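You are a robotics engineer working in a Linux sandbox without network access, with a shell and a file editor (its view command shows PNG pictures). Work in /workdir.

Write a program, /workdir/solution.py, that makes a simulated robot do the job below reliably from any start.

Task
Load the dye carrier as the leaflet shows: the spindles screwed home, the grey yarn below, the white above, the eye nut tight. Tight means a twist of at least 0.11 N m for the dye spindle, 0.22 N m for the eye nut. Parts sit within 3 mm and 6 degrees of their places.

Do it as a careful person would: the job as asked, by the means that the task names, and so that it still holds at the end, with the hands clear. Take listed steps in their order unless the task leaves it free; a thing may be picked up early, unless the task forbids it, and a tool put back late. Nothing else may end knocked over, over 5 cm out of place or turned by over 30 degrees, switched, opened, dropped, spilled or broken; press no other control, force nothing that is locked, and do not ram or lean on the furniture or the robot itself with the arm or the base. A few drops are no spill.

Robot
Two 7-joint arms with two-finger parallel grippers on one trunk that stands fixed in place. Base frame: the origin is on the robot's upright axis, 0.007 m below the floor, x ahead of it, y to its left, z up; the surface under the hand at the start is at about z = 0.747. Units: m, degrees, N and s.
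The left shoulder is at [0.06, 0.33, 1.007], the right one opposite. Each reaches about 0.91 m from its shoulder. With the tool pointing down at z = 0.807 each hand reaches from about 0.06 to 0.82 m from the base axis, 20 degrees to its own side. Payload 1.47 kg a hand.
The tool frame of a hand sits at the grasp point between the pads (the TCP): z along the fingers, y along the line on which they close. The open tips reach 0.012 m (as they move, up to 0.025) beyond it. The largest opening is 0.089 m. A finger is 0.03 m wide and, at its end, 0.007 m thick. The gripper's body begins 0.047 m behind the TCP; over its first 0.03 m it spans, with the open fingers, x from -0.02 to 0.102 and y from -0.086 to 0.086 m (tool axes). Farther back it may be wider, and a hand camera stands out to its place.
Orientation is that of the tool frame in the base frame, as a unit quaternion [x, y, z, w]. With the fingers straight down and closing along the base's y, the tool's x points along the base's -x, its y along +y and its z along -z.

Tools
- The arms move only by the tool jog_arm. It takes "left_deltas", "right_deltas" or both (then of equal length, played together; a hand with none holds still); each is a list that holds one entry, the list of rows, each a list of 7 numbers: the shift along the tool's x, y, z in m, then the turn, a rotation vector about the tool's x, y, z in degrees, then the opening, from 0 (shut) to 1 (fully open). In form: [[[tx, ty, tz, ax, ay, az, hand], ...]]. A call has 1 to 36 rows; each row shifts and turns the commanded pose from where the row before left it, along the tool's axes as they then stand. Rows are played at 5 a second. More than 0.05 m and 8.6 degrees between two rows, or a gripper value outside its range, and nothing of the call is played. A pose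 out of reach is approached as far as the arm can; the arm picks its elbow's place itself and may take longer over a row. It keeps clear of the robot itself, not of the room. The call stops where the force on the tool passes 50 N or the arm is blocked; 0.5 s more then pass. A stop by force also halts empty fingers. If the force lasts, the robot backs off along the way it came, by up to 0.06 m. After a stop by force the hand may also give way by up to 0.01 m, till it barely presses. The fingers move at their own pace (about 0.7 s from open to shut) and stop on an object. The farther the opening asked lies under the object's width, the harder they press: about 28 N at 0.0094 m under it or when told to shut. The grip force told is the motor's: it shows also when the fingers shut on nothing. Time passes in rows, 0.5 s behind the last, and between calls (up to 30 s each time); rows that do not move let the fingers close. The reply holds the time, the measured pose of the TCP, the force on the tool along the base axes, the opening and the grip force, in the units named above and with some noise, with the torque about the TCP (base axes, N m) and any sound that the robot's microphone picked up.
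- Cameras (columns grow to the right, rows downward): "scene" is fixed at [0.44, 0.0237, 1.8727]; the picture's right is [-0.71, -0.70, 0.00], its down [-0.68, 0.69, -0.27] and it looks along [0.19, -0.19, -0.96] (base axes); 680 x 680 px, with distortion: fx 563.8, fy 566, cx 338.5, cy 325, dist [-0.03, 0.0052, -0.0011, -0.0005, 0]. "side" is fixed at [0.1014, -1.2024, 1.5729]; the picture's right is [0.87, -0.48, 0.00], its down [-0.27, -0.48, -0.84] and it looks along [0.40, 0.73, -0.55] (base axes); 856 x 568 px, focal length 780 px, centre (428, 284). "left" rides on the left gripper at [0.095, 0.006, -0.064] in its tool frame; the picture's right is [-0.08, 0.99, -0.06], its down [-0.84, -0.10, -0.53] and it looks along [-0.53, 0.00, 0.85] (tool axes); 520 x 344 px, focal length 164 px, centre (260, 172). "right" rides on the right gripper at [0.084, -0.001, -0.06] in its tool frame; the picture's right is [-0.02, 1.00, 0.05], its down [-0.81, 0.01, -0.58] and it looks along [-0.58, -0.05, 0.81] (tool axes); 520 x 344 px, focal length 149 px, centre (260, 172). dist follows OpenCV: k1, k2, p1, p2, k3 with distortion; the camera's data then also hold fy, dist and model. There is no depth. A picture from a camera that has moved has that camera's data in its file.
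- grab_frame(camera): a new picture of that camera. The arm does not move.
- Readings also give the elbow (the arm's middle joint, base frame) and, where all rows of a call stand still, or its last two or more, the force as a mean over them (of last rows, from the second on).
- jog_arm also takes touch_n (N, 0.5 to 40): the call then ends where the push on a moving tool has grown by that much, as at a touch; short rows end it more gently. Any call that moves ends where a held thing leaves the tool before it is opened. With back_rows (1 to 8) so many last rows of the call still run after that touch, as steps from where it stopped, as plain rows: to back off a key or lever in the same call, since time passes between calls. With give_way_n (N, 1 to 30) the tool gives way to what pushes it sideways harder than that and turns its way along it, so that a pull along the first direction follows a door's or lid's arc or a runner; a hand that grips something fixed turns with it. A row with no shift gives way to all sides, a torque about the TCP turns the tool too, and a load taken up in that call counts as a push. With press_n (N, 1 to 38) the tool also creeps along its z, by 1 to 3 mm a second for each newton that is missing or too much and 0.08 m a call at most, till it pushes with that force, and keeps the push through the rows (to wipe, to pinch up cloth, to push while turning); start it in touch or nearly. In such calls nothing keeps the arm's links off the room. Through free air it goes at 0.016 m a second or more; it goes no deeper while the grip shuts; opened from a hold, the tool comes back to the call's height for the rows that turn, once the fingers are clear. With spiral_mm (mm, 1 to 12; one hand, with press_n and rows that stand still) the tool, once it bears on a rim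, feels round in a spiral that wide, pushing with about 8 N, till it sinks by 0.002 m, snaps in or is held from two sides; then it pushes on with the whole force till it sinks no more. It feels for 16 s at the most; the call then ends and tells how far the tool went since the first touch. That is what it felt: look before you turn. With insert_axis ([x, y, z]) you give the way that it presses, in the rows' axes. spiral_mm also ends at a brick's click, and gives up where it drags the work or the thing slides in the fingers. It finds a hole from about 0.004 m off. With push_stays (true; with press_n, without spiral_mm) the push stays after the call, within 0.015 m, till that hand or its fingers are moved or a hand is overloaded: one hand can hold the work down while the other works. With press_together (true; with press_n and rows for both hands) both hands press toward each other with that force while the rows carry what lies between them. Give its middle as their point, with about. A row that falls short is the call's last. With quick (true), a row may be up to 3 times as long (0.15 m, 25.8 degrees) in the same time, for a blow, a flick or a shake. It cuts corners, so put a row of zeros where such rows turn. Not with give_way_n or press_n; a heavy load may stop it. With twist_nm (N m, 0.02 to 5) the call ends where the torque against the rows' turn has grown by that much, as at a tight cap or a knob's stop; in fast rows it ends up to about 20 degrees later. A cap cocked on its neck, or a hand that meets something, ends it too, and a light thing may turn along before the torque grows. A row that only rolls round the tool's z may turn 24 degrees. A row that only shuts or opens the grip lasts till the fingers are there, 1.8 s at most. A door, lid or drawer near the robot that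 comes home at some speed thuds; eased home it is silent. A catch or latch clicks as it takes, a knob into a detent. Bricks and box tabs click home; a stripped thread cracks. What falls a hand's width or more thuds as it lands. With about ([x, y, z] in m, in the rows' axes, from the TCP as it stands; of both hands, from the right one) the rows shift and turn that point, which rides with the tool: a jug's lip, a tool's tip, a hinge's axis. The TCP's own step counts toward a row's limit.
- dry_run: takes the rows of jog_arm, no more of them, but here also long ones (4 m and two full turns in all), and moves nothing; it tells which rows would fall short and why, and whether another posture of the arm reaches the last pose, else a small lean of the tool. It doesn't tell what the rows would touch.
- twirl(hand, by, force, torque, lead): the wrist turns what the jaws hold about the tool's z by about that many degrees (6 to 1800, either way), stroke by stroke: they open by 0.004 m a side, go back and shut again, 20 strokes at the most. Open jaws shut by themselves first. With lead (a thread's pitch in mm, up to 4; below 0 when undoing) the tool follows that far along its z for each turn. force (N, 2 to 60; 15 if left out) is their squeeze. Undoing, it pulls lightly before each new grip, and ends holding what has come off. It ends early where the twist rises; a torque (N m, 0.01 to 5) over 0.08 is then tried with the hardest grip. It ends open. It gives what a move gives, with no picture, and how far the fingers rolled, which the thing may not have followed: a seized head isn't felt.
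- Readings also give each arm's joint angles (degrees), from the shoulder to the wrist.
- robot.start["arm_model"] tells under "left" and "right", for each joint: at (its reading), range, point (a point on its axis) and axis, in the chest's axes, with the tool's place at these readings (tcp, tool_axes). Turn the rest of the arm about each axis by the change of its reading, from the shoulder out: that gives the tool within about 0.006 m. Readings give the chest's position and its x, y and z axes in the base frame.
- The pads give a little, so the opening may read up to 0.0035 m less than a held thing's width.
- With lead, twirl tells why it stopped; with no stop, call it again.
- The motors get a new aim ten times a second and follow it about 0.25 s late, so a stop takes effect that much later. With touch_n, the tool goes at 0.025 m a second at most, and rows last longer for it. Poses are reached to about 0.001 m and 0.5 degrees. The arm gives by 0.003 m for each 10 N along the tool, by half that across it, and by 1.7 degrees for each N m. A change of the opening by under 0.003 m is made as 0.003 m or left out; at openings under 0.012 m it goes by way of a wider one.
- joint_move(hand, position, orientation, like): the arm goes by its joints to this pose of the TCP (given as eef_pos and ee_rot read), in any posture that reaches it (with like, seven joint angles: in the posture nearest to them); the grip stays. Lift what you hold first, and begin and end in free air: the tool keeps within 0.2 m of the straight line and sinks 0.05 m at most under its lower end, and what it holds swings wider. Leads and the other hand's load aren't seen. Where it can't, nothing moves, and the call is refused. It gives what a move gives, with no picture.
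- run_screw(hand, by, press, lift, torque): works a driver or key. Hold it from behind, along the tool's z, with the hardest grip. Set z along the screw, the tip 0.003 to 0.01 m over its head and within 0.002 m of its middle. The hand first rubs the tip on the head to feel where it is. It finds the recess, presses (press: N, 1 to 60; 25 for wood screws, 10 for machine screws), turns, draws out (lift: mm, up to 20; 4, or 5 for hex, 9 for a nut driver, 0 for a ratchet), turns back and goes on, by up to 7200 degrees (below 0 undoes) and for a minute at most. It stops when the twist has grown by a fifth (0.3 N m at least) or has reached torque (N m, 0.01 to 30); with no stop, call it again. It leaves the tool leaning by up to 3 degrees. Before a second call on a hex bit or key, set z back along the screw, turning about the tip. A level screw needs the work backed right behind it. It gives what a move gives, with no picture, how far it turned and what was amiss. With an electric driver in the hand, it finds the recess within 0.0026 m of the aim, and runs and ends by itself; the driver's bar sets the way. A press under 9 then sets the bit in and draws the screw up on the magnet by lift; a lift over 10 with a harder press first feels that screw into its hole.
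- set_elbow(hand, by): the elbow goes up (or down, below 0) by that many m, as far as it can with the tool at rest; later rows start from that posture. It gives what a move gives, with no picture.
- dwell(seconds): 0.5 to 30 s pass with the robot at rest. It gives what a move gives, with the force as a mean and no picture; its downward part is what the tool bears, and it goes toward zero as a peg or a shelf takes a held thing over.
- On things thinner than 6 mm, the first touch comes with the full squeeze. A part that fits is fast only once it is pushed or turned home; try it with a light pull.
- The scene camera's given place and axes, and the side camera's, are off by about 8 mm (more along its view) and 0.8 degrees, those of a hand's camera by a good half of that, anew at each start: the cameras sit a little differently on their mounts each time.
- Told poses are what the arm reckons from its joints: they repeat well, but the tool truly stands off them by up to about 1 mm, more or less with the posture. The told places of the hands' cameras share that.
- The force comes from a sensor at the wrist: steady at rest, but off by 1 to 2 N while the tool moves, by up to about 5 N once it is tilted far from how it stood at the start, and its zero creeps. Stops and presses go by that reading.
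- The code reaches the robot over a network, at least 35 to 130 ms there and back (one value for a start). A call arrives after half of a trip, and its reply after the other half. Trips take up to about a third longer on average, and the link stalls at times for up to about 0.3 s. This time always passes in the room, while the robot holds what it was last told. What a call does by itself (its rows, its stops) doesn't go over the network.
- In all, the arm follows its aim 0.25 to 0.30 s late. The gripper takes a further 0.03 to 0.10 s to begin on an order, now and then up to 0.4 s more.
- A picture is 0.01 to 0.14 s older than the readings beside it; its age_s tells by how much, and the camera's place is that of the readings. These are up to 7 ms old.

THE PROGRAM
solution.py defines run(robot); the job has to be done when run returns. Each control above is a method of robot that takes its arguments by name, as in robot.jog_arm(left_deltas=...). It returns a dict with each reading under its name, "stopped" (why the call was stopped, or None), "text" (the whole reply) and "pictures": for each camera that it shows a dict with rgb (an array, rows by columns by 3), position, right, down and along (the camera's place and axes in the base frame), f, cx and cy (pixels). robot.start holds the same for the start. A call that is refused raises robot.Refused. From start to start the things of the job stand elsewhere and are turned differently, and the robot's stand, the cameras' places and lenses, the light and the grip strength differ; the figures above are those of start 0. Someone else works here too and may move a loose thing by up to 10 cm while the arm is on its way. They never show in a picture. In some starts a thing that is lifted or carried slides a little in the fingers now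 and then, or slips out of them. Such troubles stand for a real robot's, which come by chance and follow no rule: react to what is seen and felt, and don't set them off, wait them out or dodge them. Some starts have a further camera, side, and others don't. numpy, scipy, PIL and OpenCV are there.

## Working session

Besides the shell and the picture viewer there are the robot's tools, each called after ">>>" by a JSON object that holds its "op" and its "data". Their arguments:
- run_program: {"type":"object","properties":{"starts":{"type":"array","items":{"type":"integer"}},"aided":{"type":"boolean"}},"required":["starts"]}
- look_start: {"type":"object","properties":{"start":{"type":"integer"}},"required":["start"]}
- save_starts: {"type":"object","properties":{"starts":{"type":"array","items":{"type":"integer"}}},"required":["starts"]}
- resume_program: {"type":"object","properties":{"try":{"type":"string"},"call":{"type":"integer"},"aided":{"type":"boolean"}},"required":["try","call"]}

Start 0 reads:
time: 0.0
left_eef_pos: [0.4508, 0.1056, 1.0495]
left_ee_rot: [0.0, 1.0, 0.0, 0.0]
left_wrist_force: [0.0, 0.0, 0.0]
left_wrist_torque: [0.0, 0.0, 0.0]
left_width: 0.0887
left_grip_force: 0.1
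left_joint angles: [29.7, -5.6, 0.1, 109.6, 0.0, 76.0, -150.1]
left_elbow: [0.08, 0.3179, 1.304]
right_eef_pos: [0.3942, -0.2422, 1.0492]
right_ee_rot: [0.0, 1.0, 0.0, 0.0]
right_wrist_force: [0.0, 0.0, 0.0]
right_wrist_torque: [0.0, 0.0, 0.0]
right_width: 0.0887
right_grip_force: 0.0
right_joint angles: [63.6, -34.7, -37.0, 127.5, -20.3, 82.0, -145.2]
right_elbow: [0.029, -0.4629, 1.2718]
chest position: [-0.0, 0.0, 1.007]
chest axes: [[1.0, -0.0003, 0.0], [0.0003, 1.0, 0.0], [0.0, 0.0, 1.0]]
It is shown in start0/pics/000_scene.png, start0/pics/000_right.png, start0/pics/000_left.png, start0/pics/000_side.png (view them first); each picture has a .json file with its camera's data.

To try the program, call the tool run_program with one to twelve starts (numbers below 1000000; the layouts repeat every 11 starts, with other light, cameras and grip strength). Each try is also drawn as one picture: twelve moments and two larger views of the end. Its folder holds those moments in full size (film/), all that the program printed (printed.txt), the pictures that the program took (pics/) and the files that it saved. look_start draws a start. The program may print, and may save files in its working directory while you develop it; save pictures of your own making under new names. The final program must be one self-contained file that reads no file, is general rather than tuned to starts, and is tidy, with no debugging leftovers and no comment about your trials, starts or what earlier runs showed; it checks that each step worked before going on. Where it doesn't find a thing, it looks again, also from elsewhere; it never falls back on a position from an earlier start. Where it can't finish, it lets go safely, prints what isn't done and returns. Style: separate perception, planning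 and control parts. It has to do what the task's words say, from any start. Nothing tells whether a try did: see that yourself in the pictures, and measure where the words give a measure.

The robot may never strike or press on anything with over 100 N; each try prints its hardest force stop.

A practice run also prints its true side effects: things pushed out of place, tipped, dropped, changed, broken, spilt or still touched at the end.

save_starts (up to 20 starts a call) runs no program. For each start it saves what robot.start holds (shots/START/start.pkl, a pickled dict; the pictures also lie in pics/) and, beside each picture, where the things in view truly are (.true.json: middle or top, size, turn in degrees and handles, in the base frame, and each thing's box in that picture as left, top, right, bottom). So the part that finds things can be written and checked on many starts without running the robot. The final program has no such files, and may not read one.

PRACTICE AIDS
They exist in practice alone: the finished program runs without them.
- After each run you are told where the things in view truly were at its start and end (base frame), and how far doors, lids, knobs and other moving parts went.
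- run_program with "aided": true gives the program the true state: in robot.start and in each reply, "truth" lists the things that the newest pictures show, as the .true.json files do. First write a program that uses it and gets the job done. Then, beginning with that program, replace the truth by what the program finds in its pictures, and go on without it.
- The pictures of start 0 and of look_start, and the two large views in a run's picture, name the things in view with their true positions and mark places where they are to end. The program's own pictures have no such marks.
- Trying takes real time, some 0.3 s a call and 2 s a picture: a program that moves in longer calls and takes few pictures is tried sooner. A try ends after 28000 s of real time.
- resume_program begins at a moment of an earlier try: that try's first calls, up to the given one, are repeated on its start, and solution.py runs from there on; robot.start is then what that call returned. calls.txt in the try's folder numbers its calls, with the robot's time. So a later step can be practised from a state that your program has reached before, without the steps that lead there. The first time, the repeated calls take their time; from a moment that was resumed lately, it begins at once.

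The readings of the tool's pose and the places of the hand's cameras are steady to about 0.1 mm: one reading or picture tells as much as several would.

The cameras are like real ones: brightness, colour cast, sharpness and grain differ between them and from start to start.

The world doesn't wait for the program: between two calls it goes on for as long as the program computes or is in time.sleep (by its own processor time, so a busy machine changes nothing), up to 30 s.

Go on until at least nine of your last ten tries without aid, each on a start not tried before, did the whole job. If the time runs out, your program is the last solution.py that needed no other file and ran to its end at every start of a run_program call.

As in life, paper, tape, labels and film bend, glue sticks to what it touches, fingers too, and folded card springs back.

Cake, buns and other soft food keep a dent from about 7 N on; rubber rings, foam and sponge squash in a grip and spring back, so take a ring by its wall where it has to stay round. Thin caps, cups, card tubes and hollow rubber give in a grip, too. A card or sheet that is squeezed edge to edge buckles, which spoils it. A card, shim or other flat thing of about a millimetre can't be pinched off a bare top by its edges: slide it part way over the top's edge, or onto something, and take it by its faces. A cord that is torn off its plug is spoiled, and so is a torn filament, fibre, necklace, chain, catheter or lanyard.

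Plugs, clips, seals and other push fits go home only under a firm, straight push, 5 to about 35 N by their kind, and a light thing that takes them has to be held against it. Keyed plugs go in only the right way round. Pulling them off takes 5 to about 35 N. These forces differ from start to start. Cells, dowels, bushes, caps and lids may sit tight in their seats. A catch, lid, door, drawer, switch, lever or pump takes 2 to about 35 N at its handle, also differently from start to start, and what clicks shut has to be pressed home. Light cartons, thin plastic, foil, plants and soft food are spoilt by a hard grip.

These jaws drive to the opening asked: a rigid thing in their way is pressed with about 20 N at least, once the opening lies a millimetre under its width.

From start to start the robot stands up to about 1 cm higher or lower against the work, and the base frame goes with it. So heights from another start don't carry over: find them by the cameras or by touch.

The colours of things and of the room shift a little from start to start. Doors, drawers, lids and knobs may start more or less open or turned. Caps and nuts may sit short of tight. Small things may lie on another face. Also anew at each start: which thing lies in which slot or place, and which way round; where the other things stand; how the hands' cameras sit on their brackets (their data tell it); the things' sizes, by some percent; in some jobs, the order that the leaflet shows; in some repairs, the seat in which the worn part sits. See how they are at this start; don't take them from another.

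```bash
cd /workdir && ls -laR . | head -50 && cat start0/pics/*.json; nproc; python3 -c "import cv2, scipy, numpy; print(cv2.__version__, scipy.__version__, numpy.__version__)"
```

```text
.:
total 16
drwxr-xr-x  4 agent agent 4096 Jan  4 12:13 .
drwxr-xr-x 22 root  root  4096 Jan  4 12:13 ..
drwxr-xr-x  2 agent agent 4096 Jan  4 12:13 pics
drwxr-xr-x  3 agent agent 4096 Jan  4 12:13 start0

./pics:
total 8
drwxr-xr-x 2 agent agent 4096 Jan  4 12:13 .
drwxr-xr-x 4 agent agent 4096 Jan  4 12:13 ..

./start0:
total 12
drwxr-xr-x 3 agent agent 4096 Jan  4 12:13 .
drwxr-xr-x 4 agent agent 4096 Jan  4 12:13 ..
drwxr-xr-x 2 agent agent 4096 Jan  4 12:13 pics

./start0/pics:
total 1836
drwxr-xr-x 2 agent agent   4096 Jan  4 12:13 .
drwxr-xr-x 3 agent agent   4096 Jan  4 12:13 ..
-rw-r--r-- 1 agent agent    197 Jan  1  1970 000_left.json
-rw-r--r-- 1 agent agent 266211 Jan  1  1970 000_left.png
-rw-r--r-- 1 agent agent    198 Jan  1  1970 000_right.json
-rw-r--r-- 1 agent agent 278362 Jan  1  1970 000_right.png
-rw-r--r-- 1 agent agent    272 Jan  1  1970 000_scene.json
-rw-r--r-- 1 agent agent 583482 Jan  1  1970 000_scene.png
-rw-r--r-- 1 agent agent    199 Jan  1  1970 000_side.json
-rw-r--r-- 1 agent agent 723629 Jan  1  1970 000_side.png
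{"position": [0.3559, 0.1118, 1.1127], "right": [0.0834, 0.9949, 0.0573], "down": [0.8419, -0.1011, 0.5301], "along": [0.5332, 0.0041, -0.846], "f": 164.0, "cx": 260.0, "cy": 172.0, "age_s": 0.044}{"position": [0.3105, -0.2441, 1.1098], "right": [0.0237, 0.9986, -0.048], "down": [0.8135, 0.0086, 0.5815], "along": [0.581, -0.0528, -0.8122], "f": 149.3, "cx": 260.0, "cy": 172.0, "age_s": 0.046}{"position": [0.44, 0.0237, 1.8727], "right": [-0.7123, -0.7019, 0.0], "down": [-0.676, 0.686, -0.2691], "along": [0.1889, -0.1917, -0.9631], "f": 563.8, "cx": 338.5, "cy": 325.0, "fy": 566.0, "dist": [-0.03, 0.0052, -0.0011, -0.0005, 0], "model": "radial", "age_s": 0.04}{"position": [0.1014, -1.2024, 1.5729], "right": [0.8749, -0.4842, 0.0], "down": [-0.2663, -0.4812, -0.8352], "along": [0.4044, 0.7308, -0.5499], "f": 780.3, "cx": 428.0, "cy": 284.0, "age_s": 0.039}2
4.12.0 1.16.1 2.3.5
```

View /workdir/start0/pics/000_scene.png

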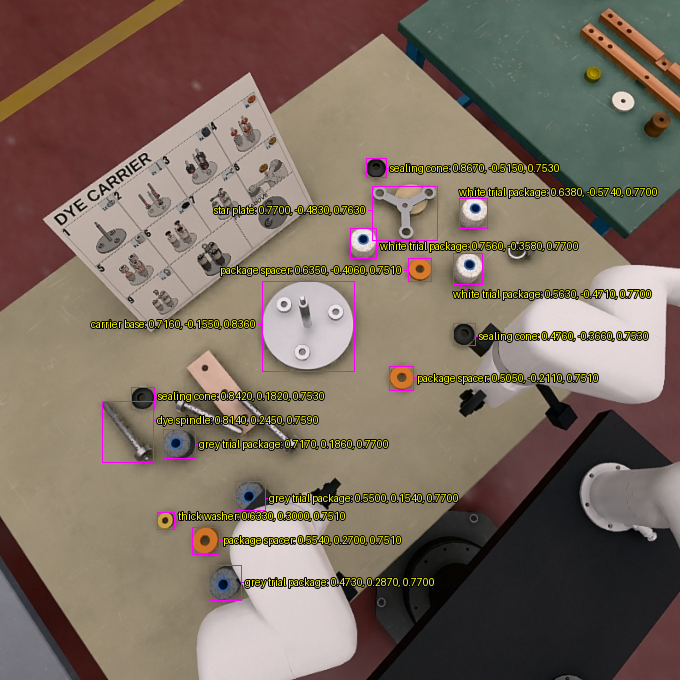

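View /workdir/start0/pics/000_side.png

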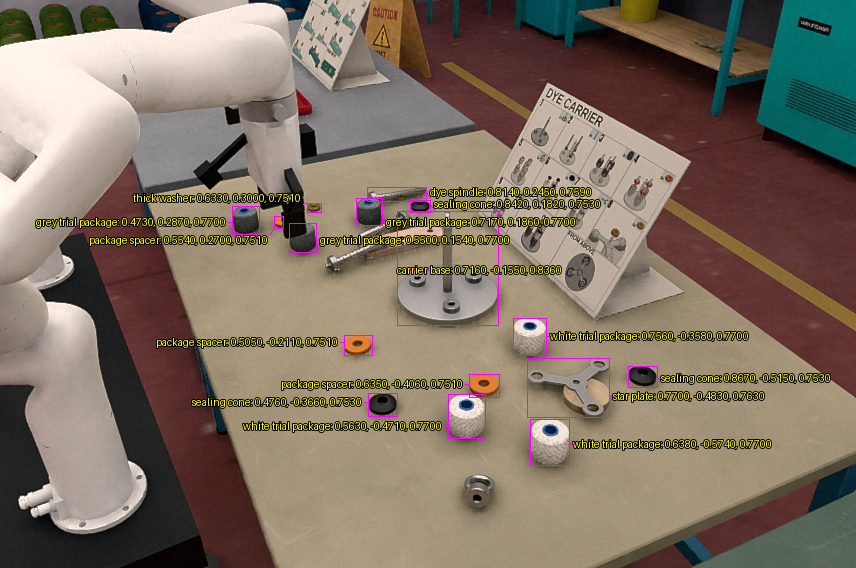

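View /workdir/start0/pics/000_right.png

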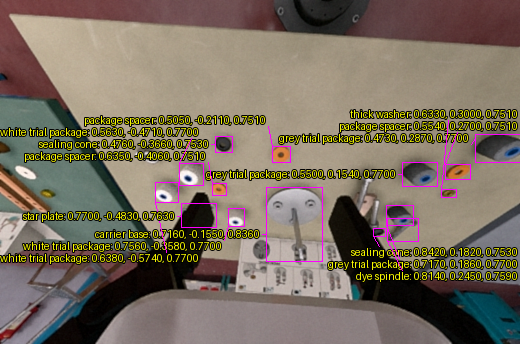

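View /workdir/start0/pics/000_left.png

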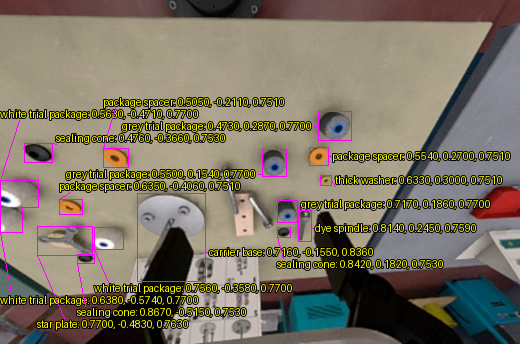

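>>> {"op": "save_starts", "data": {"starts": [0,1,2,3,4,5,6,7,8,9,10,11,12,13,14,15,16,17,18,19]}}

```text
shots/0: start.pkl, pics/000_scene.true.json, pics/000_right.true.json, pics/000_left.true.json, pics/000_side.true.json
shots/1: start.pkl, pics/000_scene.true.json, pics/000_right.true.json, pics/000_left.true.json, pics/000_side.true.json
shots/2: start.pkl, pics/000_scene.true.json, pics/000_right.true.json, pics/000_left.true.json, pics/000_side.true.json
shots/3: start.pkl, pics/000_scene.true.json, pics/000_right.true.json, pics/000_left.true.json, pics/000_side.true.json
shots/4: start.pkl, pics/000_scene.true.json, pics/000_right.true.json, pics/000_left.true.json, pics/000_side.true.json
shots/5: start.pkl, pics/000_scene.true.json, pics/000_right.true.json, pics/000_left.true.json, pics/000_side.true.json
shots/6: start.pkl, pics/000_scene.true.json, pics/000_right.true.json, pics/000_left.true.json, pics/000_side.true.json
shots/7: start.pkl, pics/000_scene.true.json, pics/000_right.true.json, pics/000_left.true.json, pics/000_side.true.json
shots/8: start.pkl, pics/000_scene.true.json, pics/000_right.true.json, pics/000_left.true.json, pics/000_side.true.json
shots/9: start.pkl, pics/000_scene.true.json, pics/000_right.true.json, pics/000_left.true.json, pics/000_side.true.json
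shots/10: start.pkl, pics/000_scene.true.json, pics/000_right.true.json, pics/000_left.true.json, pics/000_side.true.json
shots/11: start.pkl, pics/000_scene.true.json, pics/000_right.true.json, pics/000_left.true.json, pics/000_side.true.json
shots/12: start.pkl, pics/000_scene.true.json, pics/000_right.true.json, pics/000_left.true.json, pics/000_side.true.json
shots/13: start.pkl, pics/000_scene.true.json, pics/000_right.true.json, pics/000_left.true.json, pics/000_side.true.json
shots/14: start.pkl, pics/000_scene.true.json, pics/000_right.true.json, pics/000_left.true.json, pics/000_side.true.json
shots/15: start.pkl, pics/000_scene.true.json, pics/000_right.true.json, pics/000_left.true.json, pics/000_side.true.json
shots/16: start.pkl, pics/000_scene.true.json, pics/000_right.true.json, pics/000_left.true.json, pics/000_side.true.json
shots/17: start.pkl, pics/000_scene.true.json, pics/000_right.true.json, pics/000_left.true.json, pics/000_side.true.json
shots/18: start.pkl, pics/000_scene.true.json, pics/000_right.true.json, pics/000_left.true.json, pics/000_side.true.json
shots/19: start.pkl, pics/000_scene.true.json, pics/000_right.true.json, pics/000_left.true.json, pics/000_side.true.json
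```

```bash
cd /workdir && ls shots/0 shots/0/pics; cat shots/0/pics/000_scene.true.json; echo; python3 -c "
import pickle
d=pickle.load(open('shots/0/start.pkl','rb'))
for k,v in d.items():
    if k=='pictures':
        for c,p in v.items(): print(c,{a:(b if a!='rgb' else b.shape) for a,b in p.items()})
    else: print(k,':',v)
"
```

```text
shots/0:
pics
start.pkl

shots/0/pics:
000_left.json
000_left.png
000_left.true.json
000_right.json
000_right.png
000_right.true.json
000_scene.json
000_scene.png
000_scene.true.json
000_side.json
000_side.png
000_side.true.json
{"time_s": 0.0, "things": [{"name": "carrier base", "centre": [0.716, -0.155, 0.836], "size": [0.188, 0.188, 0.179], "yaw": 36.0, "tilt": 0, "foot_top_z": [0.747, 0.925], "box": [262, 281, 354, 371]}, {"name": "grey trial package", "centre": [0.55, 0.154, 0.77], "size": [0.054, 0.054, 0.046], "yaw": 141.0, "tilt": 0, "foot_top_z": [0.747, 0.792], "box": [235, 481, 265, 510]}, {"name": "white trial package", "centre": [0.756, -0.358, 0.77], "size": [0.054, 0.054, 0.046], "yaw": 83.0, "tilt": 0, "foot_top_z": [0.747, 0.792], "box": [350, 228, 376, 258]}, {"name": "package spacer", "centre": [0.635, -0.406, 0.751], "size": [0.048, 0.048, 0.009], "yaw": 79.0, "tilt": 0, "foot_top_z": [0.747, 0.756], "box": [408, 258, 431, 281]}, {"name": "sealing cone", "centre": [0.476, -0.366, 0.753], "size": [0.044, 0.044, 0.013], "yaw": -107.0, "tilt": 0, "foot_top_z": [0.747, 0.76], "box": [453, 323, 475, 345]}, {"name": "grey trial package", "centre": [0.473, 0.287, 0.77], "size": [0.054, 0.054, 0.046], "yaw": 71.0, "tilt": 0, "foot_top_z": [0.747, 0.792], "box": [209, 565, 241, 600]}, {"name": "white trial package", "centre": [0.563, -0.471, 0.77], "size": [0.054, 0.054, 0.046], "yaw": -132.0, "tilt": 0, "foot_top_z": [0.747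, 0.792], "box": [453, 253, 482, 284]}, {"name": "package spacer", "centre": [0.554, 0.27, 0.751], "size": [0.048, 0.048, 0.009], "yaw": -117.0, "tilt": 0, "foot_top_z": [0.747, 0.756], "box": [192, 527, 219, 554]}, {"name": "sealing cone", "centre": [0.842, 0.182, 0.753], "size": [0.044, 0.044, 0.013], "yaw": 169.0, "tilt": 0, "foot_top_z": [0.747, 0.76], "box": [131, 387, 154, 409]}, {"name": "grey trial package", "centre": [0.717, 0.186, 0.77], "size": [0.054, 0.054, 0.046], "yaw": 60.0, "tilt": 0, "foot_top_z": [0.747, 0.792], "box": [163, 429, 195, 458]}, {"name": "white trial package", "centre": [0.638, -0.574, 0.77], "size": [0.054, 0.054, 0.046], "yaw": 92.0, "tilt": 0, "foot_top_z": [0.747, 0.792], "box": [459, 198, 487, 228]}, {"name": "package spacer", "centre": [0.505, -0.211, 0.751], "size": [0.048, 0.048, 0.009], "yaw": -65.0, "tilt": 0, "foot_top_z": [0.747, 0.756], "box": [389, 366, 413, 390]}, {"name": "sealing cone", "centre": [0.867, -0.515, 0.753], "size": [0.044, 0.044, 0.013], "yaw": -155.0, "tilt": 0, "foot_top_z": [0.747, 0.76], "box": [366, 158, 386, 177]}, {"name": "star plate", "centre": [0.77, -0.483, 0.763], "size": [0.138, 0.124, 0.005], "yaw": -75.0, "tilt": 0, "foot_top_z": [0.761, 0.766], "box": [372, 186, 437, 240]}, {"name": "thick washer", "centre": [0.633, 0.3, 0.751], "size": [0.03, 0.03, 0.008], "yaw": 169.0, "tilt": 0, "foot_top_z": [0.747, 0.755], "box": [157, 512, 174, 529]}, {"name": "dye spindle", "centre": [0.814, 0.245, 0.759], "size": [0.033, 0.033, 0.149], "yaw": 74.0, "tilt": 94, "foot_top_z": [0.734, 0.784], "box": [102, 401, 153, 462]}]}
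stopped : None
text : time: 0.0
left_eef_pos: [0.4508, 0.1056, 1.0495]
left_ee_rot: [0.0, 1.0, 0.0, 0.0]
left_wrist_force: [0.0, 0.0, 0.0]
left_wrist_torque: [0.0, 0.0, 0.0]
left_width: 0.0887
left_grip_force: 0.1
left_joint angles: [29.7, -5.6, 0.1, 109.6, 0.0, 76.0, -150.1]
left_elbow: [0.08, 0.3179, 1.304]
right_eef_pos: [0.3942, -0.2422, 1.0492]
right_ee_rot: [0.0, 1.0, 0.0, 0.0]
right_wrist_force: [0.0, 0.0, 0.0]
right_wrist_torque: [0.0, 0.0, 0.0]
right_width: 0.0887
right_grip_force: 0.0
right_joint angles: [63.6, -34.7, -37.0, 127.5, -20.3, 82.0, -145.2]
right_elbow: [0.029, -0.4629, 1.2718]
chest position: [-0.0, 0.0, 1.007]
chest axes: [[1.0, -0.0003, 0.0], [0.0003, 1.0, 0.0], [0.0, 0.0, 1.0]]
time : 0.0
left_eef_pos : [0.4508, 0.1056, 1.0495]
left_ee_rot : [0.0, 1.0, 0.0, 0.0]
left_wrist_force : [0.0, 0.0, 0.0]
left_wrist_torque : [0.0, 0.0, 0.0]
left_width : 0.0887
left_grip_force : 0.1
left_joint angles : [29.7, -5.6, 0.1, 109.6, 0.0, 76.0, -150.1]
left_elbow : [0.08, 0.3179, 1.304]
right_eef_pos : [0.3942, -0.2422, 1.0492]
right_ee_rot : [0.0, 1.0, 0.0, 0.0]
right_wrist_force : [0.0, 0.0, 0.0]
right_wrist_torque : [0.0, 0.0, 0.0]
right_width : 0.0887
right_grip_force : 0.0
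right_joint angles : [63.6, -34.7, -37.0, 127.5, -20.3, 82.0, -145.2]
right_elbow : [0.029, -0.4629, 1.2718]
chest position : [-0.0, 0.0, 1.007]
chest axes : [[1.0, -0.0003, 0.0], [0.0003, 1.0, 0.0], [0.0, 0.0, 1.0]]
scene {'position': array([0.44  , 0.0237, 1.8727]), 'right': array([-0.7123, -0.7019,  0.    ]), 'down': array([-0.676 ,  0.686 , -0.2691]), 'along': array([ 0.1889, -0.1917, -0.9631]), 'f': 563.8, 'cx': 338.5, 'cy': 325.0, 'fy': 566.0, 'dist': array([-0.03  ,  0.0052, -0.0011, -0.0005,  0.    ]), 'model': 'radial', 'age_s': 0.04, 'rgb': (680, 680, 3)}
right {'position': array([ 0.3105, -0.2441,  1.1098]), 'right': array([ 0.0237,  0.9986, -0.048 ]), 'down': array([0.8135, 0.0086, 0.5815]), 'along': array([ 0.581 , -0.0528, -0.8122]), 'f': 149.3, 'cx': 260.0, 'cy': 172.0, 'age_s': 0.046, 'rgb': (344, 520, 3)}
left {'position': array([0.3559, 0.1118, 1.1127]), 'right': array([0.0834, 0.9949, 0.0573]), 'down': array([ 0.8419, -0.1011,  0.5301]), 'along': array([ 0.5332,  0.0041, -0.846 ]), 'f': 164.0, 'cx': 260.0, 'cy': 172.0, 'age_s': 0.044, 'rgb': (344, 520, 3)}
side {'position': array([ 0.1014, -1.2024,  1.5729]), 'right': array([ 0.8749, -0.4842,  0.    ]), 'down': array([-0.2663, -0.4812, -0.8352]), 'along': array([ 0.4044,  0.7308, -0.5499]), 'f': 780.3, 'cx': 428.0, 'cy': 284.0, 'age_s': 0.039, 'rgb': (568, 856, 3)}
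arm_model : {'left': {'at': [29.74, -5.64, 0.11, 109.62, 0.0, 76.02, -150.13], 'range': [[-175.0, 175.0], [-116.0, 118.0], [-175.0, 175.0], [-3.0, 181.0], [-175.0, 175.0], [-95.0, 178.0], [-175.0, 175.0]], 'point': [[0.06, 0.33, 0.0], [0.06, 0.33, 0.0], [0.035, 0.3443, 0.2916], [0.0803, 0.3183, 0.2967], [0.3848, 0.1435, 0.2892], [0.3848, 0.1435, 0.2892], [0.4508, 0.1057, 0.1922]], 'axis': [[0.0, 0.0, -1.0], [0.496, 0.8683, 0.0], [0.0853, -0.0487, -0.9952], [0.4977, 0.8673, 0.0002], [-0.8417, 0.4829, 0.2416], [0.4977, 0.8674, 0.0001], [-0.0001, -0.0001, 1.0]], 'slides': [False, False, False, False, False, False, False], 'tcp': [0.4508, 0.1057, 0.0424], 'tool_axes': [[-1.0, -0.0004, -0.0001], [-0.0004, 1.0, 0.0001], [0.0001, 0.0001, -1.0]]}, 'right': {'at': [63.6, -34.69, -37.02, 127.47, -20.26, 81.97, -145.25], 'range': [[-175.0, 175.0], [-116.0, 118.0], [-175.0, 175.0], [-3.0, 181.0], [-175.0, 175.0], [-95.0, 178.0], [-175.0, 175.0]], 'point': [[0.06, -0.33, 0.0], [0.06, -0.33, 0.0], [-0.0141, -0.4794, 0.2409], [0.0295, -0.4625, 0.2648], [0.3318, -0.2855, 0.289], [0.3318, -0.2855, 0.289], [0.3942, -0.2422, 0.192]], 'axis': [[0.0, 0.0, 1.0], [-0.8957, 0.4446, 0.0], [-0.253, -0.5098, 0.8222], [-0.4951, 0.7984, 0.3426], [0.8136, 0.5644, -0.1395], [-0.57, 0.8216, -0.0002], [0.0003, -0.0001, -1.0]], 'slides': [False, False, False, False, False, False, False], 'tcp': [0.3943, -0.2422, 0.0422], 'tool_axes': [[-1.0, 0.0, -0.0003], [0.0, 1.0, -0.0001], [0.0003, -0.0001, -1.0]]}}
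```

View /workdir/shots/0/pics/000_scene.png

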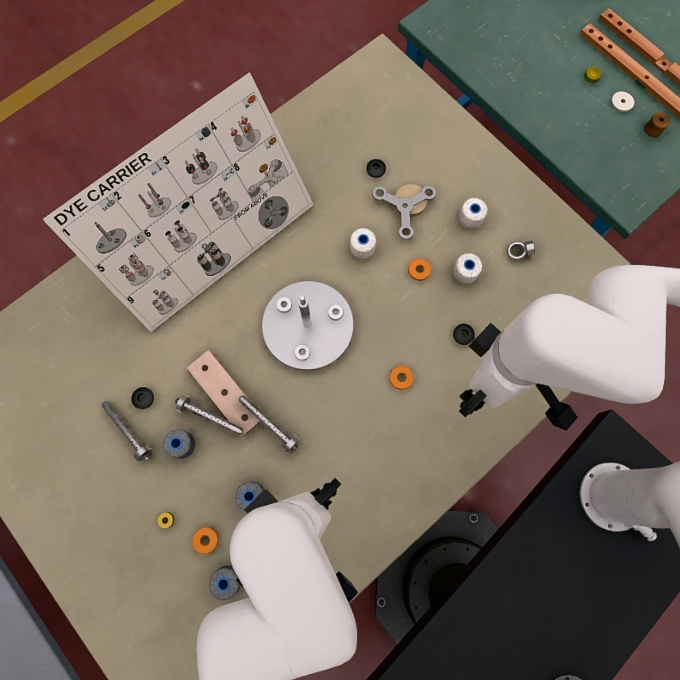

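```bash
cd /workdir && mkdir -p v && python3 -c "
import cv2, numpy as np
for k in range(5):
    ims=[cv2.imread(f'shots/{i}/pics/000_scene.png') for i in range(4*k,4*k+4)]
    print([i.shape for i in ims])
    ims=[cv2.resize(i,(800,800),interpolation=cv2.INTER_CUBIC) for i in ims]
    cv2.imwrite(f'v/scenes{k}.png',np.vstack([np.hstack(ims[:2]),np.hstack(ims[2:])]))
import json
for i in range(20):
    seen={}
    for c in ['scene','side','left','right']:
        for t in json.load(open(f'shots/{i}/pics/000_{c}.true.json'))['things']:
            seen[(t['name'],tuple(t['centre']))]=t
    print('--- start',i, json.load(open(f'shots/{i}/pics/000_scene.json')))
    if i<4:
      for k in sorted(seen):
        t=seen[k]; print({a:b for a,b in t.items() if a!='box'})
"
```

```text
[(680, 680, 3), (680, 680, 3), (680, 680, 3), (680, 680, 3)]
[(680, 680, 3), (680, 680, 3), (680, 680, 3), (680, 680, 3)]
[(680, 680, 3), (680, 680, 3), (680, 680, 3), (680, 680, 3)]
[(680, 680, 3), (680, 680, 3), (680, 680, 3), (680, 680, 3)]
[(680, 680, 3), (680, 680, 3), (680, 680, 3), (680, 680, 3)]
--- start 0 {'position': [0.44, 0.0237, 1.8727], 'right': [-0.7123, -0.7019, 0.0], 'down': [-0.676, 0.686, -0.2691], 'along': [0.1889, -0.1917, -0.9631], 'f': 563.8, 'cx': 338.5, 'cy': 325.0, 'fy': 566.0, 'dist': [-0.03, 0.0052, -0.0011, -0.0005, 0], 'model': 'radial', 'age_s': 0.04}
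{'name': 'carrier base', 'centre': [0.716, -0.155, 0.836], 'size': [0.188, 0.188, 0.179], 'yaw': 36.0, 'tilt': 0, 'foot_top_z': [0.747, 0.925]}
{'name': 'dye spindle', 'centre': [0.814, 0.245, 0.759], 'size': [0.033, 0.033, 0.149], 'yaw': 74.0, 'tilt': 94, 'foot_top_z': [0.734, 0.784]}
{'name': 'grey trial package', 'centre': [0.473, 0.287, 0.77], 'size': [0.054, 0.054, 0.046], 'yaw': 71.0, 'tilt': 0, 'foot_top_z': [0.747, 0.792]}
{'name': 'grey trial package', 'centre': [0.55, 0.154, 0.77], 'size': [0.054, 0.054, 0.046], 'yaw': 141.0, 'tilt': 0, 'foot_top_z': [0.747, 0.792]}
{'name': 'grey trial package', 'centre': [0.717, 0.186, 0.77], 'size': [0.054, 0.054, 0.046], 'yaw': 60.0, 'tilt': 0, 'foot_top_z': [0.747, 0.792]}
{'name': 'package spacer', 'centre': [0.505, -0.211, 0.751], 'size': [0.048, 0.048, 0.009], 'yaw': -65.0, 'tilt': 0, 'foot_top_z': [0.747, 0.756]}
{'name': 'package spacer', 'centre': [0.554, 0.27, 0.751], 'size': [0.048, 0.048, 0.009], 'yaw': -117.0, 'tilt': 0, 'foot_top_z': [0.747, 0.756]}
{'name': 'package spacer', 'centre': [0.635, -0.406, 0.751], 'size': [0.048, 0.048, 0.009], 'yaw': 79.0, 'tilt': 0, 'foot_top_z': [0.747, 0.756]}
{'name': 'sealing cone', 'centre': [0.476, -0.366, 0.753], 'size': [0.044, 0.044, 0.013], 'yaw': -107.0, 'tilt': 0, 'foot_top_z': [0.747, 0.76]}
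{'name': 'sealing cone', 'centre': [0.842, 0.182, 0.753], 'size': [0.044, 0.044, 0.013], 'yaw': 169.0, 'tilt': 0, 'foot_top_z': [0.747, 0.76]}
{'name': 'sealing cone', 'centre': [0.867, -0.515, 0.753], 'size': [0.044, 0.044, 0.013], 'yaw': -155.0, 'tilt': 0, 'foot_top_z': [0.747, 0.76]}
{'name': 'star plate', 'centre': [0.77, -0.483, 0.763], 'size': [0.138, 0.124, 0.005], 'yaw': -75.0, 'tilt': 0, 'foot_top_z': [0.761, 0.766]}
{'name': 'thick washer', 'centre': [0.633, 0.3, 0.751], 'size': [0.03, 0.03, 0.008], 'yaw': 169.0, 'tilt': 0, 'foot_top_z': [0.747, 0.755]}
{'name': 'white trial package', 'centre': [0.563, -0.471, 0.77], 'size': [0.054, 0.054, 0.046], 'yaw': -132.0, 'tilt': 0, 'foot_top_z': [0.747, 0.792]}
{'name': 'white trial package', 'centre': [0.638, -0.574, 0.77], 'size': [0.054, 0.054, 0.046], 'yaw': 92.0, 'tilt': 0, 'foot_top_z': [0.747, 0.792]}
{'name': 'white trial package', 'centre': [0.756, -0.358, 0.77], 'size': [0.054, 0.054, 0.046], 'yaw': 83.0, 'tilt': 0, 'foot_top_z': [0.747, 0.792]}
--- start 1 {'position': [0.4251, -0.0189, 1.9252], 'right': [0.3084, -0.9512, 0.0], 'down': [-0.9333, -0.3026, -0.1932], 'along': [0.1838, 0.0596, -0.9812], 'f': 631.3, 'cx': 330.8, 'cy': 344.0, 'fy': 631.7, 'dist': [-0.0089, 0.0193, -0.0007, -0.0006, 0], 'model': 'radial', 'age_s': 0.077}
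{'name': 'carrier base', 'centre': [0.679, 0.078, 0.832], 'size': [0.179, 0.179, 0.17], 'yaw': -87.0, 'tilt': 0, 'foot_top_z': [0.747, 0.917]}
{'name': 'dye spindle', 'centre': [0.636, 0.446, 0.763], 'size': [0.031, 0.031, 0.142], 'yaw': 127.0, 'tilt': 89, 'foot_top_z': [0.743, 0.783]}
{'name': 'grey trial package', 'centre': [0.469, -0.014, 0.769], 'size': [0.051, 0.051, 0.043], 'yaw': 55.0, 'tilt': 0, 'foot_top_z': [0.747, 0.791]}
{'name': 'grey trial package', 'centre': [0.857, 0.155, 0.769], 'size': [0.051, 0.051, 0.043], 'yaw': 122.0, 'tilt': 0, 'foot_top_z': [0.747, 0.791]}
{'name': 'grey trial package', 'centre': [0.859, 0.005, 0.769], 'size': [0.051, 0.051, 0.043], 'yaw': 30.0, 'tilt': 0, 'foot_top_z': [0.747, 0.791]}
{'name': 'package spacer', 'centre': [0.667, 0.449, 0.751], 'size': [0.045, 0.045, 0.008], 'yaw': -115.0, 'tilt': 0, 'foot_top_z': [0.747, 0.756]}
{'name': 'package spacer', 'centre': [0.745, -0.369, 0.751], 'size': [0.045, 0.045, 0.008], 'yaw': 69.0, 'tilt': 0, 'foot_top_z': [0.747, 0.756]}
{'name': 'package spacer', 'centre': [0.762, -0.087, 0.751], 'size': [0.045, 0.045, 0.008], 'yaw': 91.0, 'tilt': 0, 'foot_top_z': [0.747, 0.756]}
{'name': 'sealing cone', 'centre': [0.507, 0.249, 0.753], 'size': [0.042, 0.042, 0.012], 'yaw': -17.0, 'tilt': 0, 'foot_top_z': [0.747, 0.759]}
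{'name': 'sealing cone', 'centre': [0.564, -0.11, 0.753], 'size': [0.042, 0.042, 0.012], 'yaw': 33.0, 'tilt': 0, 'foot_top_z': [0.747, 0.759]}
{'name': 'sealing cone', 'centre': [0.608, -0.296, 0.753], 'size': [0.042, 0.042, 0.012], 'yaw': 32.0, 'tilt': 0, 'foot_top_z': [0.747, 0.759]}
{'name': 'star plate', 'centre': [0.746, -0.316, 0.764], 'size': [0.132, 0.118, 0.005], 'yaw': -111.0, 'tilt': 0, 'foot_top_z': [0.761, 0.766]}
{'name': 'thick washer', 'centre': [0.685, 0.562, 0.751], 'size': [0.028, 0.028, 0.008], 'yaw': 177.0, 'tilt': 0, 'foot_top_z': [0.747, 0.755]}
{'name': 'white trial package', 'centre': [0.542, 0.464, 0.769], 'size': [0.051, 0.051, 0.043], 'yaw': 20.0, 'tilt': 0, 'foot_top_z': [0.747, 0.791]}
{'name': 'white trial package', 'centre': [0.606, -0.154, 0.769], 'size': [0.051, 0.051, 0.043], 'yaw': 158.0, 'tilt': 0, 'foot_top_z': [0.747, 0.791]}
{'name': 'white trial package', 'centre': [0.758, 0.445, 0.769], 'size': [0.051, 0.051, 0.043], 'yaw': 83.0, 'tilt': 0, 'foot_top_z': [0.747, 0.791]}
--- start 2 {'position': [0.3093, 0.1374, 1.9484], 'right': [-0.3024, -0.9532, 0.0], 'down': [-0.912, 0.2893, -0.2909], 'along': [0.2773, -0.088, -0.9567], 'f': 620.7, 'cx': 348.7, 'cy': 339.5, 'fy': 620.6, 'dist': [-0.0039, -0.0072, -0.0003, -0.0014, 0], 'model': 'radial', 'age_s': 0.111}
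{'name': 'carrier base', 'centre': [0.668, -0.059, 0.829], 'size': [0.186, 0.186, 0.177], 'yaw': 40.0, 'tilt': 0, 'foot_top_z': [0.741, 0.917]}
{'name': 'dye spindle', 'centre': [0.846, -0.056, 0.753], 'size': [0.032, 0.032, 0.147], 'yaw': -8.0, 'tilt': 94, 'foot_top_z': [0.728, 0.777]}
{'name': 'grey trial package', 'centre': [0.475, -0.112, 0.763], 'size': [0.053, 0.053, 0.045], 'yaw': 152.0, 'tilt': 0, 'foot_top_z': [0.741, 0.786]}
{'name': 'grey trial package', 'centre': [0.593, 0.43, 0.763], 'size': [0.053, 0.053, 0.045], 'yaw': -102.0, 'tilt': 0, 'foot_top_z': [0.741, 0.786]}
{'name': 'grey trial package', 'centre': [0.813, 0.384, 0.763], 'size': [0.053, 0.053, 0.045], 'yaw': -158.0, 'tilt': 0, 'foot_top_z': [0.741, 0.786]}
{'name': 'package spacer', 'centre': [0.488, 0.248, 0.745], 'size': [0.047, 0.047, 0.009], 'yaw': -176.0, 'tilt': 0, 'foot_top_z': [0.741, 0.75]}
{'name': 'package spacer', 'centre': [0.59, 0.255, 0.745], 'size': [0.047, 0.047, 0.009], 'yaw': -55.0, 'tilt': 0, 'foot_top_z': [0.741, 0.75]}
{'name': 'package spacer', 'centre': [0.801, 0.171, 0.745], 'size': [0.047, 0.047, 0.009], 'yaw': -179.0, 'tilt': 0, 'foot_top_z': [0.741, 0.75]}
{'name': 'sealing cone', 'centre': [0.477, -0.212, 0.747], 'size': [0.043, 0.043, 0.013], 'yaw': -94.0, 'tilt': 0, 'foot_top_z': [0.741, 0.753]}
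{'name': 'sealing cone', 'centre': [0.697, -0.388, 0.747], 'size': [0.043, 0.043, 0.013], 'yaw': -116.0, 'tilt': 0, 'foot_top_z': [0.741, 0.753]}
{'name': 'sealing cone', 'centre': [0.7, -0.325, 0.747], 'size': [0.043, 0.043, 0.013], 'yaw': 82.0, 'tilt': 0, 'foot_top_z': [0.741, 0.753]}
{'name': 'star plate', 'centre': [0.811, -0.4, 0.757], 'size': [0.137, 0.123, 0.005], 'yaw': -92.0, 'tilt': 0, 'foot_top_z': [0.755, 0.76]}
{'name': 'thick washer', 'centre': [0.565, -0.194, 0.745], 'size': [0.029, 0.029, 0.008], 'yaw': 108.0, 'tilt': 0, 'foot_top_z': [0.741, 0.749]}
{'name': 'white trial package', 'centre': [0.582, -0.36, 0.763], 'size': [0.053, 0.053, 0.045], 'yaw': -121.0, 'tilt': 0, 'foot_top_z': [0.741, 0.786]}
{'name': 'white trial package', 'centre': [0.661, -0.237, 0.763], 'size': [0.053, 0.053, 0.045], 'yaw': -19.0, 'tilt': 0, 'foot_top_z': [0.741, 0.786]}
{'name': 'white trial package', 'centre': [0.732, 0.309, 0.763], 'size': [0.053, 0.053, 0.045], 'yaw': -5.0, 'tilt': 0, 'foot_top_z': [0.741, 0.786]}
--- start 3 {'position': [0.4178, -0.1206, 1.8759], 'right': [0.3186, -0.9479, 0.0], 'down': [-0.9361, -0.3146, -0.1571], 'along': [0.1489, 0.0501, -0.9876], 'f': 543.7, 'cx': 319.8, 'cy': 323.3, 'fy': 542.1, 'dist': [-0.0459, 0.0154, -0.0019, 0.0008, 0], 'model': 'radial', 'age_s': 0.041}
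{'name': 'carrier base', 'centre': [0.65, 0.069, 0.822], 'size': [0.182, 0.182, 0.172], 'yaw': -84.0, 'tilt': 0, 'foot_top_z': [0.735, 0.908]}
{'name': 'dye spindle', 'centre': [0.584, 0.464, 0.747], 'size': [0.031, 0.031, 0.144], 'yaw': -166.0, 'tilt': 94, 'foot_top_z': [0.723, 0.771]}
{'name': 'grey trial package', 'centre': [0.427, 0.221, 0.757], 'size': [0.052, 0.052, 0.044], 'yaw': 167.0, 'tilt': 0, 'foot_top_z': [0.735, 0.779]}
{'name': 'grey trial package', 'centre': [0.742, -0.112, 0.757], 'size': [0.052, 0.052, 0.044], 'yaw': 103.0, 'tilt': 0, 'foot_top_z': [0.735, 0.779]}
{'name': 'grey trial package', 'centre': [0.796, 0.371, 0.757], 'size': [0.052, 0.052, 0.044], 'yaw': 17.0, 'tilt': 0, 'foot_top_z': [0.735, 0.779]}
{'name': 'package spacer', 'centre': [0.541, 0.46, 0.74], 'size': [0.046, 0.046, 0.009], 'yaw': -104.0, 'tilt': 0, 'foot_top_z': [0.735, 0.744]}
{'name': 'package spacer', 'centre': [0.546, -0.054, 0.74], 'size': [0.046, 0.046, 0.009], 'yaw': -77.0, 'tilt': 0, 'foot_top_z': [0.735, 0.744]}
{'name': 'package spacer', 'centre': [0.779, 0.161, 0.74], 'size': [0.046, 0.046, 0.009], 'yaw': -62.0, 'tilt': 0, 'foot_top_z': [0.735, 0.744]}
{'name': 'sealing cone', 'centre': [0.532, -0.136, 0.742], 'size': [0.042, 0.042, 0.012], 'yaw': -12.0, 'tilt': 0, 'foot_top_z': [0.735, 0.748]}
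{'name': 'sealing cone', 'centre': [0.615, -0.341, 0.742], 'size': [0.042, 0.042, 0.012], 'yaw': -57.0, 'tilt': 0, 'foot_top_z': [0.735, 0.748]}
{'name': 'sealing cone', 'centre': [0.642, -0.453, 0.742], 'size': [0.042, 0.042, 0.012], 'yaw': -26.0, 'tilt': 0, 'foot_top_z': [0.735, 0.748]}
{'name': 'star plate', 'centre': [0.753, -0.323, 0.752], 'size': [0.133, 0.12, 0.005], 'yaw': -83.0, 'tilt': 0, 'foot_top_z': [0.749, 0.754]}
{'name': 'thick washer', 'centre': [0.596, 0.325, 0.739], 'size': [0.029, 0.029, 0.008], 'yaw': 109.0, 'tilt': 0, 'foot_top_z': [0.735, 0.743]}
{'name': 'white trial package', 'centre': [0.503, 0.277, 0.757], 'size': [0.052, 0.052, 0.044], 'yaw': 145.0, 'tilt': 0, 'foot_top_z': [0.735, 0.779]}
{'name': 'white trial package', 'centre': [0.67, -0.073, 0.757], 'size': [0.052, 0.052, 0.044], 'yaw': -1.0, 'tilt': 0, 'foot_top_z': [0.735, 0.779]}
{'name': 'white trial package', 'centre': [0.782, 0.072, 0.757], 'size': [0.052, 0.052, 0.044], 'yaw': -146.0, 'tilt': 0, 'foot_top_z': [0.735, 0.779]}
--- start 4 {'position': [0.2604, 0.4685, 2.1907], 'right': [-0.7749, -0.632, 0.0], 'down': [-0.5951, 0.7297, -0.3369], 'along': [0.2129, -0.261, -0.9416], 'f': 898.6, 'cx': 337.4, 'cy': 319.6, 'fy': 899.9, 'dist': [-0.0183, -0.002, 0.0005, 0.0003, 0], 'model': 'radial', 'age_s': 0.078}
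--- start 5 {'position': [0.3453, 0.2317, 1.8846], 'right': [-0.7063, -0.7079, 0.0], 'down': [-0.6827, 0.6812, -0.2645], 'along': [0.1872, -0.1868, -0.9644], 'f': 565.4, 'cx': 338.1, 'cy': 344.9, 'fy': 565.4, 'dist': [-0.0136, 0.0029, -0.0004, 0.0004, 0], 'model': 'radial', 'age_s': 0.035}
--- start 6 {'position': [0.2477, 0.3651, 1.8972], 'right': [-0.7089, -0.7053, 0.0], 'down': [-0.6696, 0.673, -0.3142], 'along': [0.2216, -0.2228, -0.9494], 'f': 556.2, 'cx': 356.1, 'cy': 356.0, 'fy': 556.9, 'dist': [-0.0721, 0.0074, 0.0016, -0.0006, 0], 'model': 'radial', 'age_s': 0.089}
--- start 7 {'position': [0.3466, -0.3459, 1.8544], 'right': [0.8119, -0.5837, 0.0], 'down': [-0.5608, -0.7801, -0.2774], 'along': [0.1619, 0.2252, -0.9607], 'f': 513.8, 'cx': 337.1, 'cy': 338.9, 'fy': 513.4, 'dist': [-0.0147, 0.0026, -0.0009, -0.0005, 0], 'model': 'radial', 'age_s': 0.066}
--- start 8 {'position': [0.4147, -0.3125, 1.8921], 'right': [0.6751, -0.7378, 0.0], 'down': [-0.7146, -0.6538, -0.2487], 'along': [0.1835, 0.1679, -0.9686], 'f': 536.2, 'cx': 344.3, 'cy': 344.2, 'fy': 536.3, 'dist': [-0.0309, 0.0147, 0.0006, 0.0006, 0], 'model': 'radial', 'age_s': 0.018}
--- start 9 {'position': [0.5617, 0.0667, 1.9156], 'right': [-0.7342, -0.6789, 0.0], 'down': [-0.6761, 0.7311, -0.0921], 'along': [0.0625, -0.0676, -0.9958], 'f': 545.4, 'cx': 353.9, 'cy': 332.2, 'fy': 546.2, 'dist': [-0.0401, -0.0102, 0.0009, -0.0003, 0], 'model': 'radial', 'age_s': 0.118}
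--- start 10 {'position': [0.1643, 0.3614, 2.2219], 'right': [-0.8143, -0.5804, 0.0], 'down': [-0.541, 0.759, -0.3621], 'along': [0.2102, -0.2949, -0.9321], 'f': 702.4, 'cx': 356.2, 'cy': 352.7, 'fy': 702.1, 'dist': [-0.0562, 0.0164, 0.0008, -0.0005, 0], 'model': 'radial', 'age_s': 0.122}
--- start 11 {'position': [0.3867, 0.1353, 1.9698], 'right': [-0.7995, -0.6006, 0.0], 'down': [-0.5713, 0.7605, -0.3088], 'along': [0.1854, -0.2469, -0.9511], 'f': 601.2, 'cx': 341.5, 'cy': 326.7, 'fy': 601.7, 'dist': [-0.0164, 0.0104, 0.0002, 0.0009, 0], 'model': 'radial', 'age_s': 0.095}
--- start 12 {'position': [0.4015, 0.2618, 1.9146], 'right': [-0.6325, -0.7746, 0.0], 'down': [-0.7492, 0.6118, -0.2539], 'along': [0.1966, -0.1606, -0.9672], 'f': 717.1, 'cx': 343.9, 'cy': 326.8, 'fy': 717.3, 'dist': [-0.0139, -0.0246, 0.0002, 0.0003, 0], 'model': 'radial', 'age_s': 0.1}
--- start 13 {'position': [0.356, 0.1051, 1.9613], 'right': [-0.361, -0.9326, 0.0], 'down': [-0.9034, 0.3497, -0.2482], 'along': [0.2315, -0.0896, -0.9687], 'f': 598.7, 'cx': 335.9, 'cy': 342.3, 'fy': 598.8, 'dist': [-0.0685, 0.0473, -0.0011, -0.0017, 0], 'model': 'radial', 'age_s': 0.13}
--- start 14 {'position': [0.2093, 0.3123, 2.1698], 'right': [-0.6769, -0.736, 0.0], 'down': [-0.6898, 0.6344, -0.3488], 'along': [0.2567, -0.2361, -0.9372], 'f': 784.7, 'cx': 323.9, 'cy': 330.3, 'fy': 785.9, 'dist': [-0.005, 0.0148, 0.001, -0.0007, 0], 'model': 'radial', 'age_s': 0.041}
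--- start 15 {'position': [0.396, 0.056, 1.9171], 'right': [0.0955, -0.9954, 0.0], 'down': [-0.9824, -0.0942, -0.1614], 'along': [0.1606, 0.0154, -0.9869], 'f': 639.9, 'cx': 346.7, 'cy': 319.6, 'fy': 640.3, 'dist': [-0.0665, 0.0263, 0.0028, 0.0002, 0], 'model': 'radial', 'age_s': 0.049}
--- start 16 {'position': [0.3884, -0.0888, 1.8997], 'right': [0.1764, -0.9843, 0.0], 'down': [-0.9677, -0.1734, -0.183], 'along': [0.1801, 0.0323, -0.9831], 'f': 559.1, 'cx': 329.5, 'cy': 337.9, 'fy': 555.0, 'dist': [-0.0656, 0.0044, 0.0006, 0.0008, 0], 'model': 'radial', 'age_s': 0.04}
--- start 17 {'position': [0.8379, -0.3357, 2.2025], 'right': [0.764, 0.6452, 0.0], 'down': [0.6165, -0.7301, -0.2949], 'along': [-0.1902, 0.2253, -0.9555], 'f': 734.4, 'cx': 327.4, 'cy': 351.8, 'fy': 734.9, 'dist': [-0.0335, 0.0044, 0.0001, -0.0002, 0], 'model': 'radial', 'age_s': 0.022}
--- start 18 {'position': [0.3904, -0.364, 1.8587], 'right': [0.9003, -0.4353, 0.0], 'down': [-0.4202, -0.8689, -0.2615], 'along': [0.1138, 0.2354, -0.9652], 'f': 573.6, 'cx': 358.2, 'cy': 343.1, 'fy': 573.5, 'dist': [-0.0324, 0.0364, -0.0012, 0.0003, 0], 'model': 'radial', 'age_s': 0.082}
--- start 19 {'position': [0.445, -0.5007, 1.8527], 'right': [0.9342, -0.3567, 0.0], 'down': [-0.3372, -0.8831, -0.3262], 'along': [0.1164, 0.3047, -0.9453], 'f': 634.5, 'cx': 345.4, 'cy': 358.8, 'fy': 635.1, 'dist': [-0.0658, 0.0109, 0.0005, -0.0007, 0], 'model': 'radial', 'age_s': 0.029}
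```

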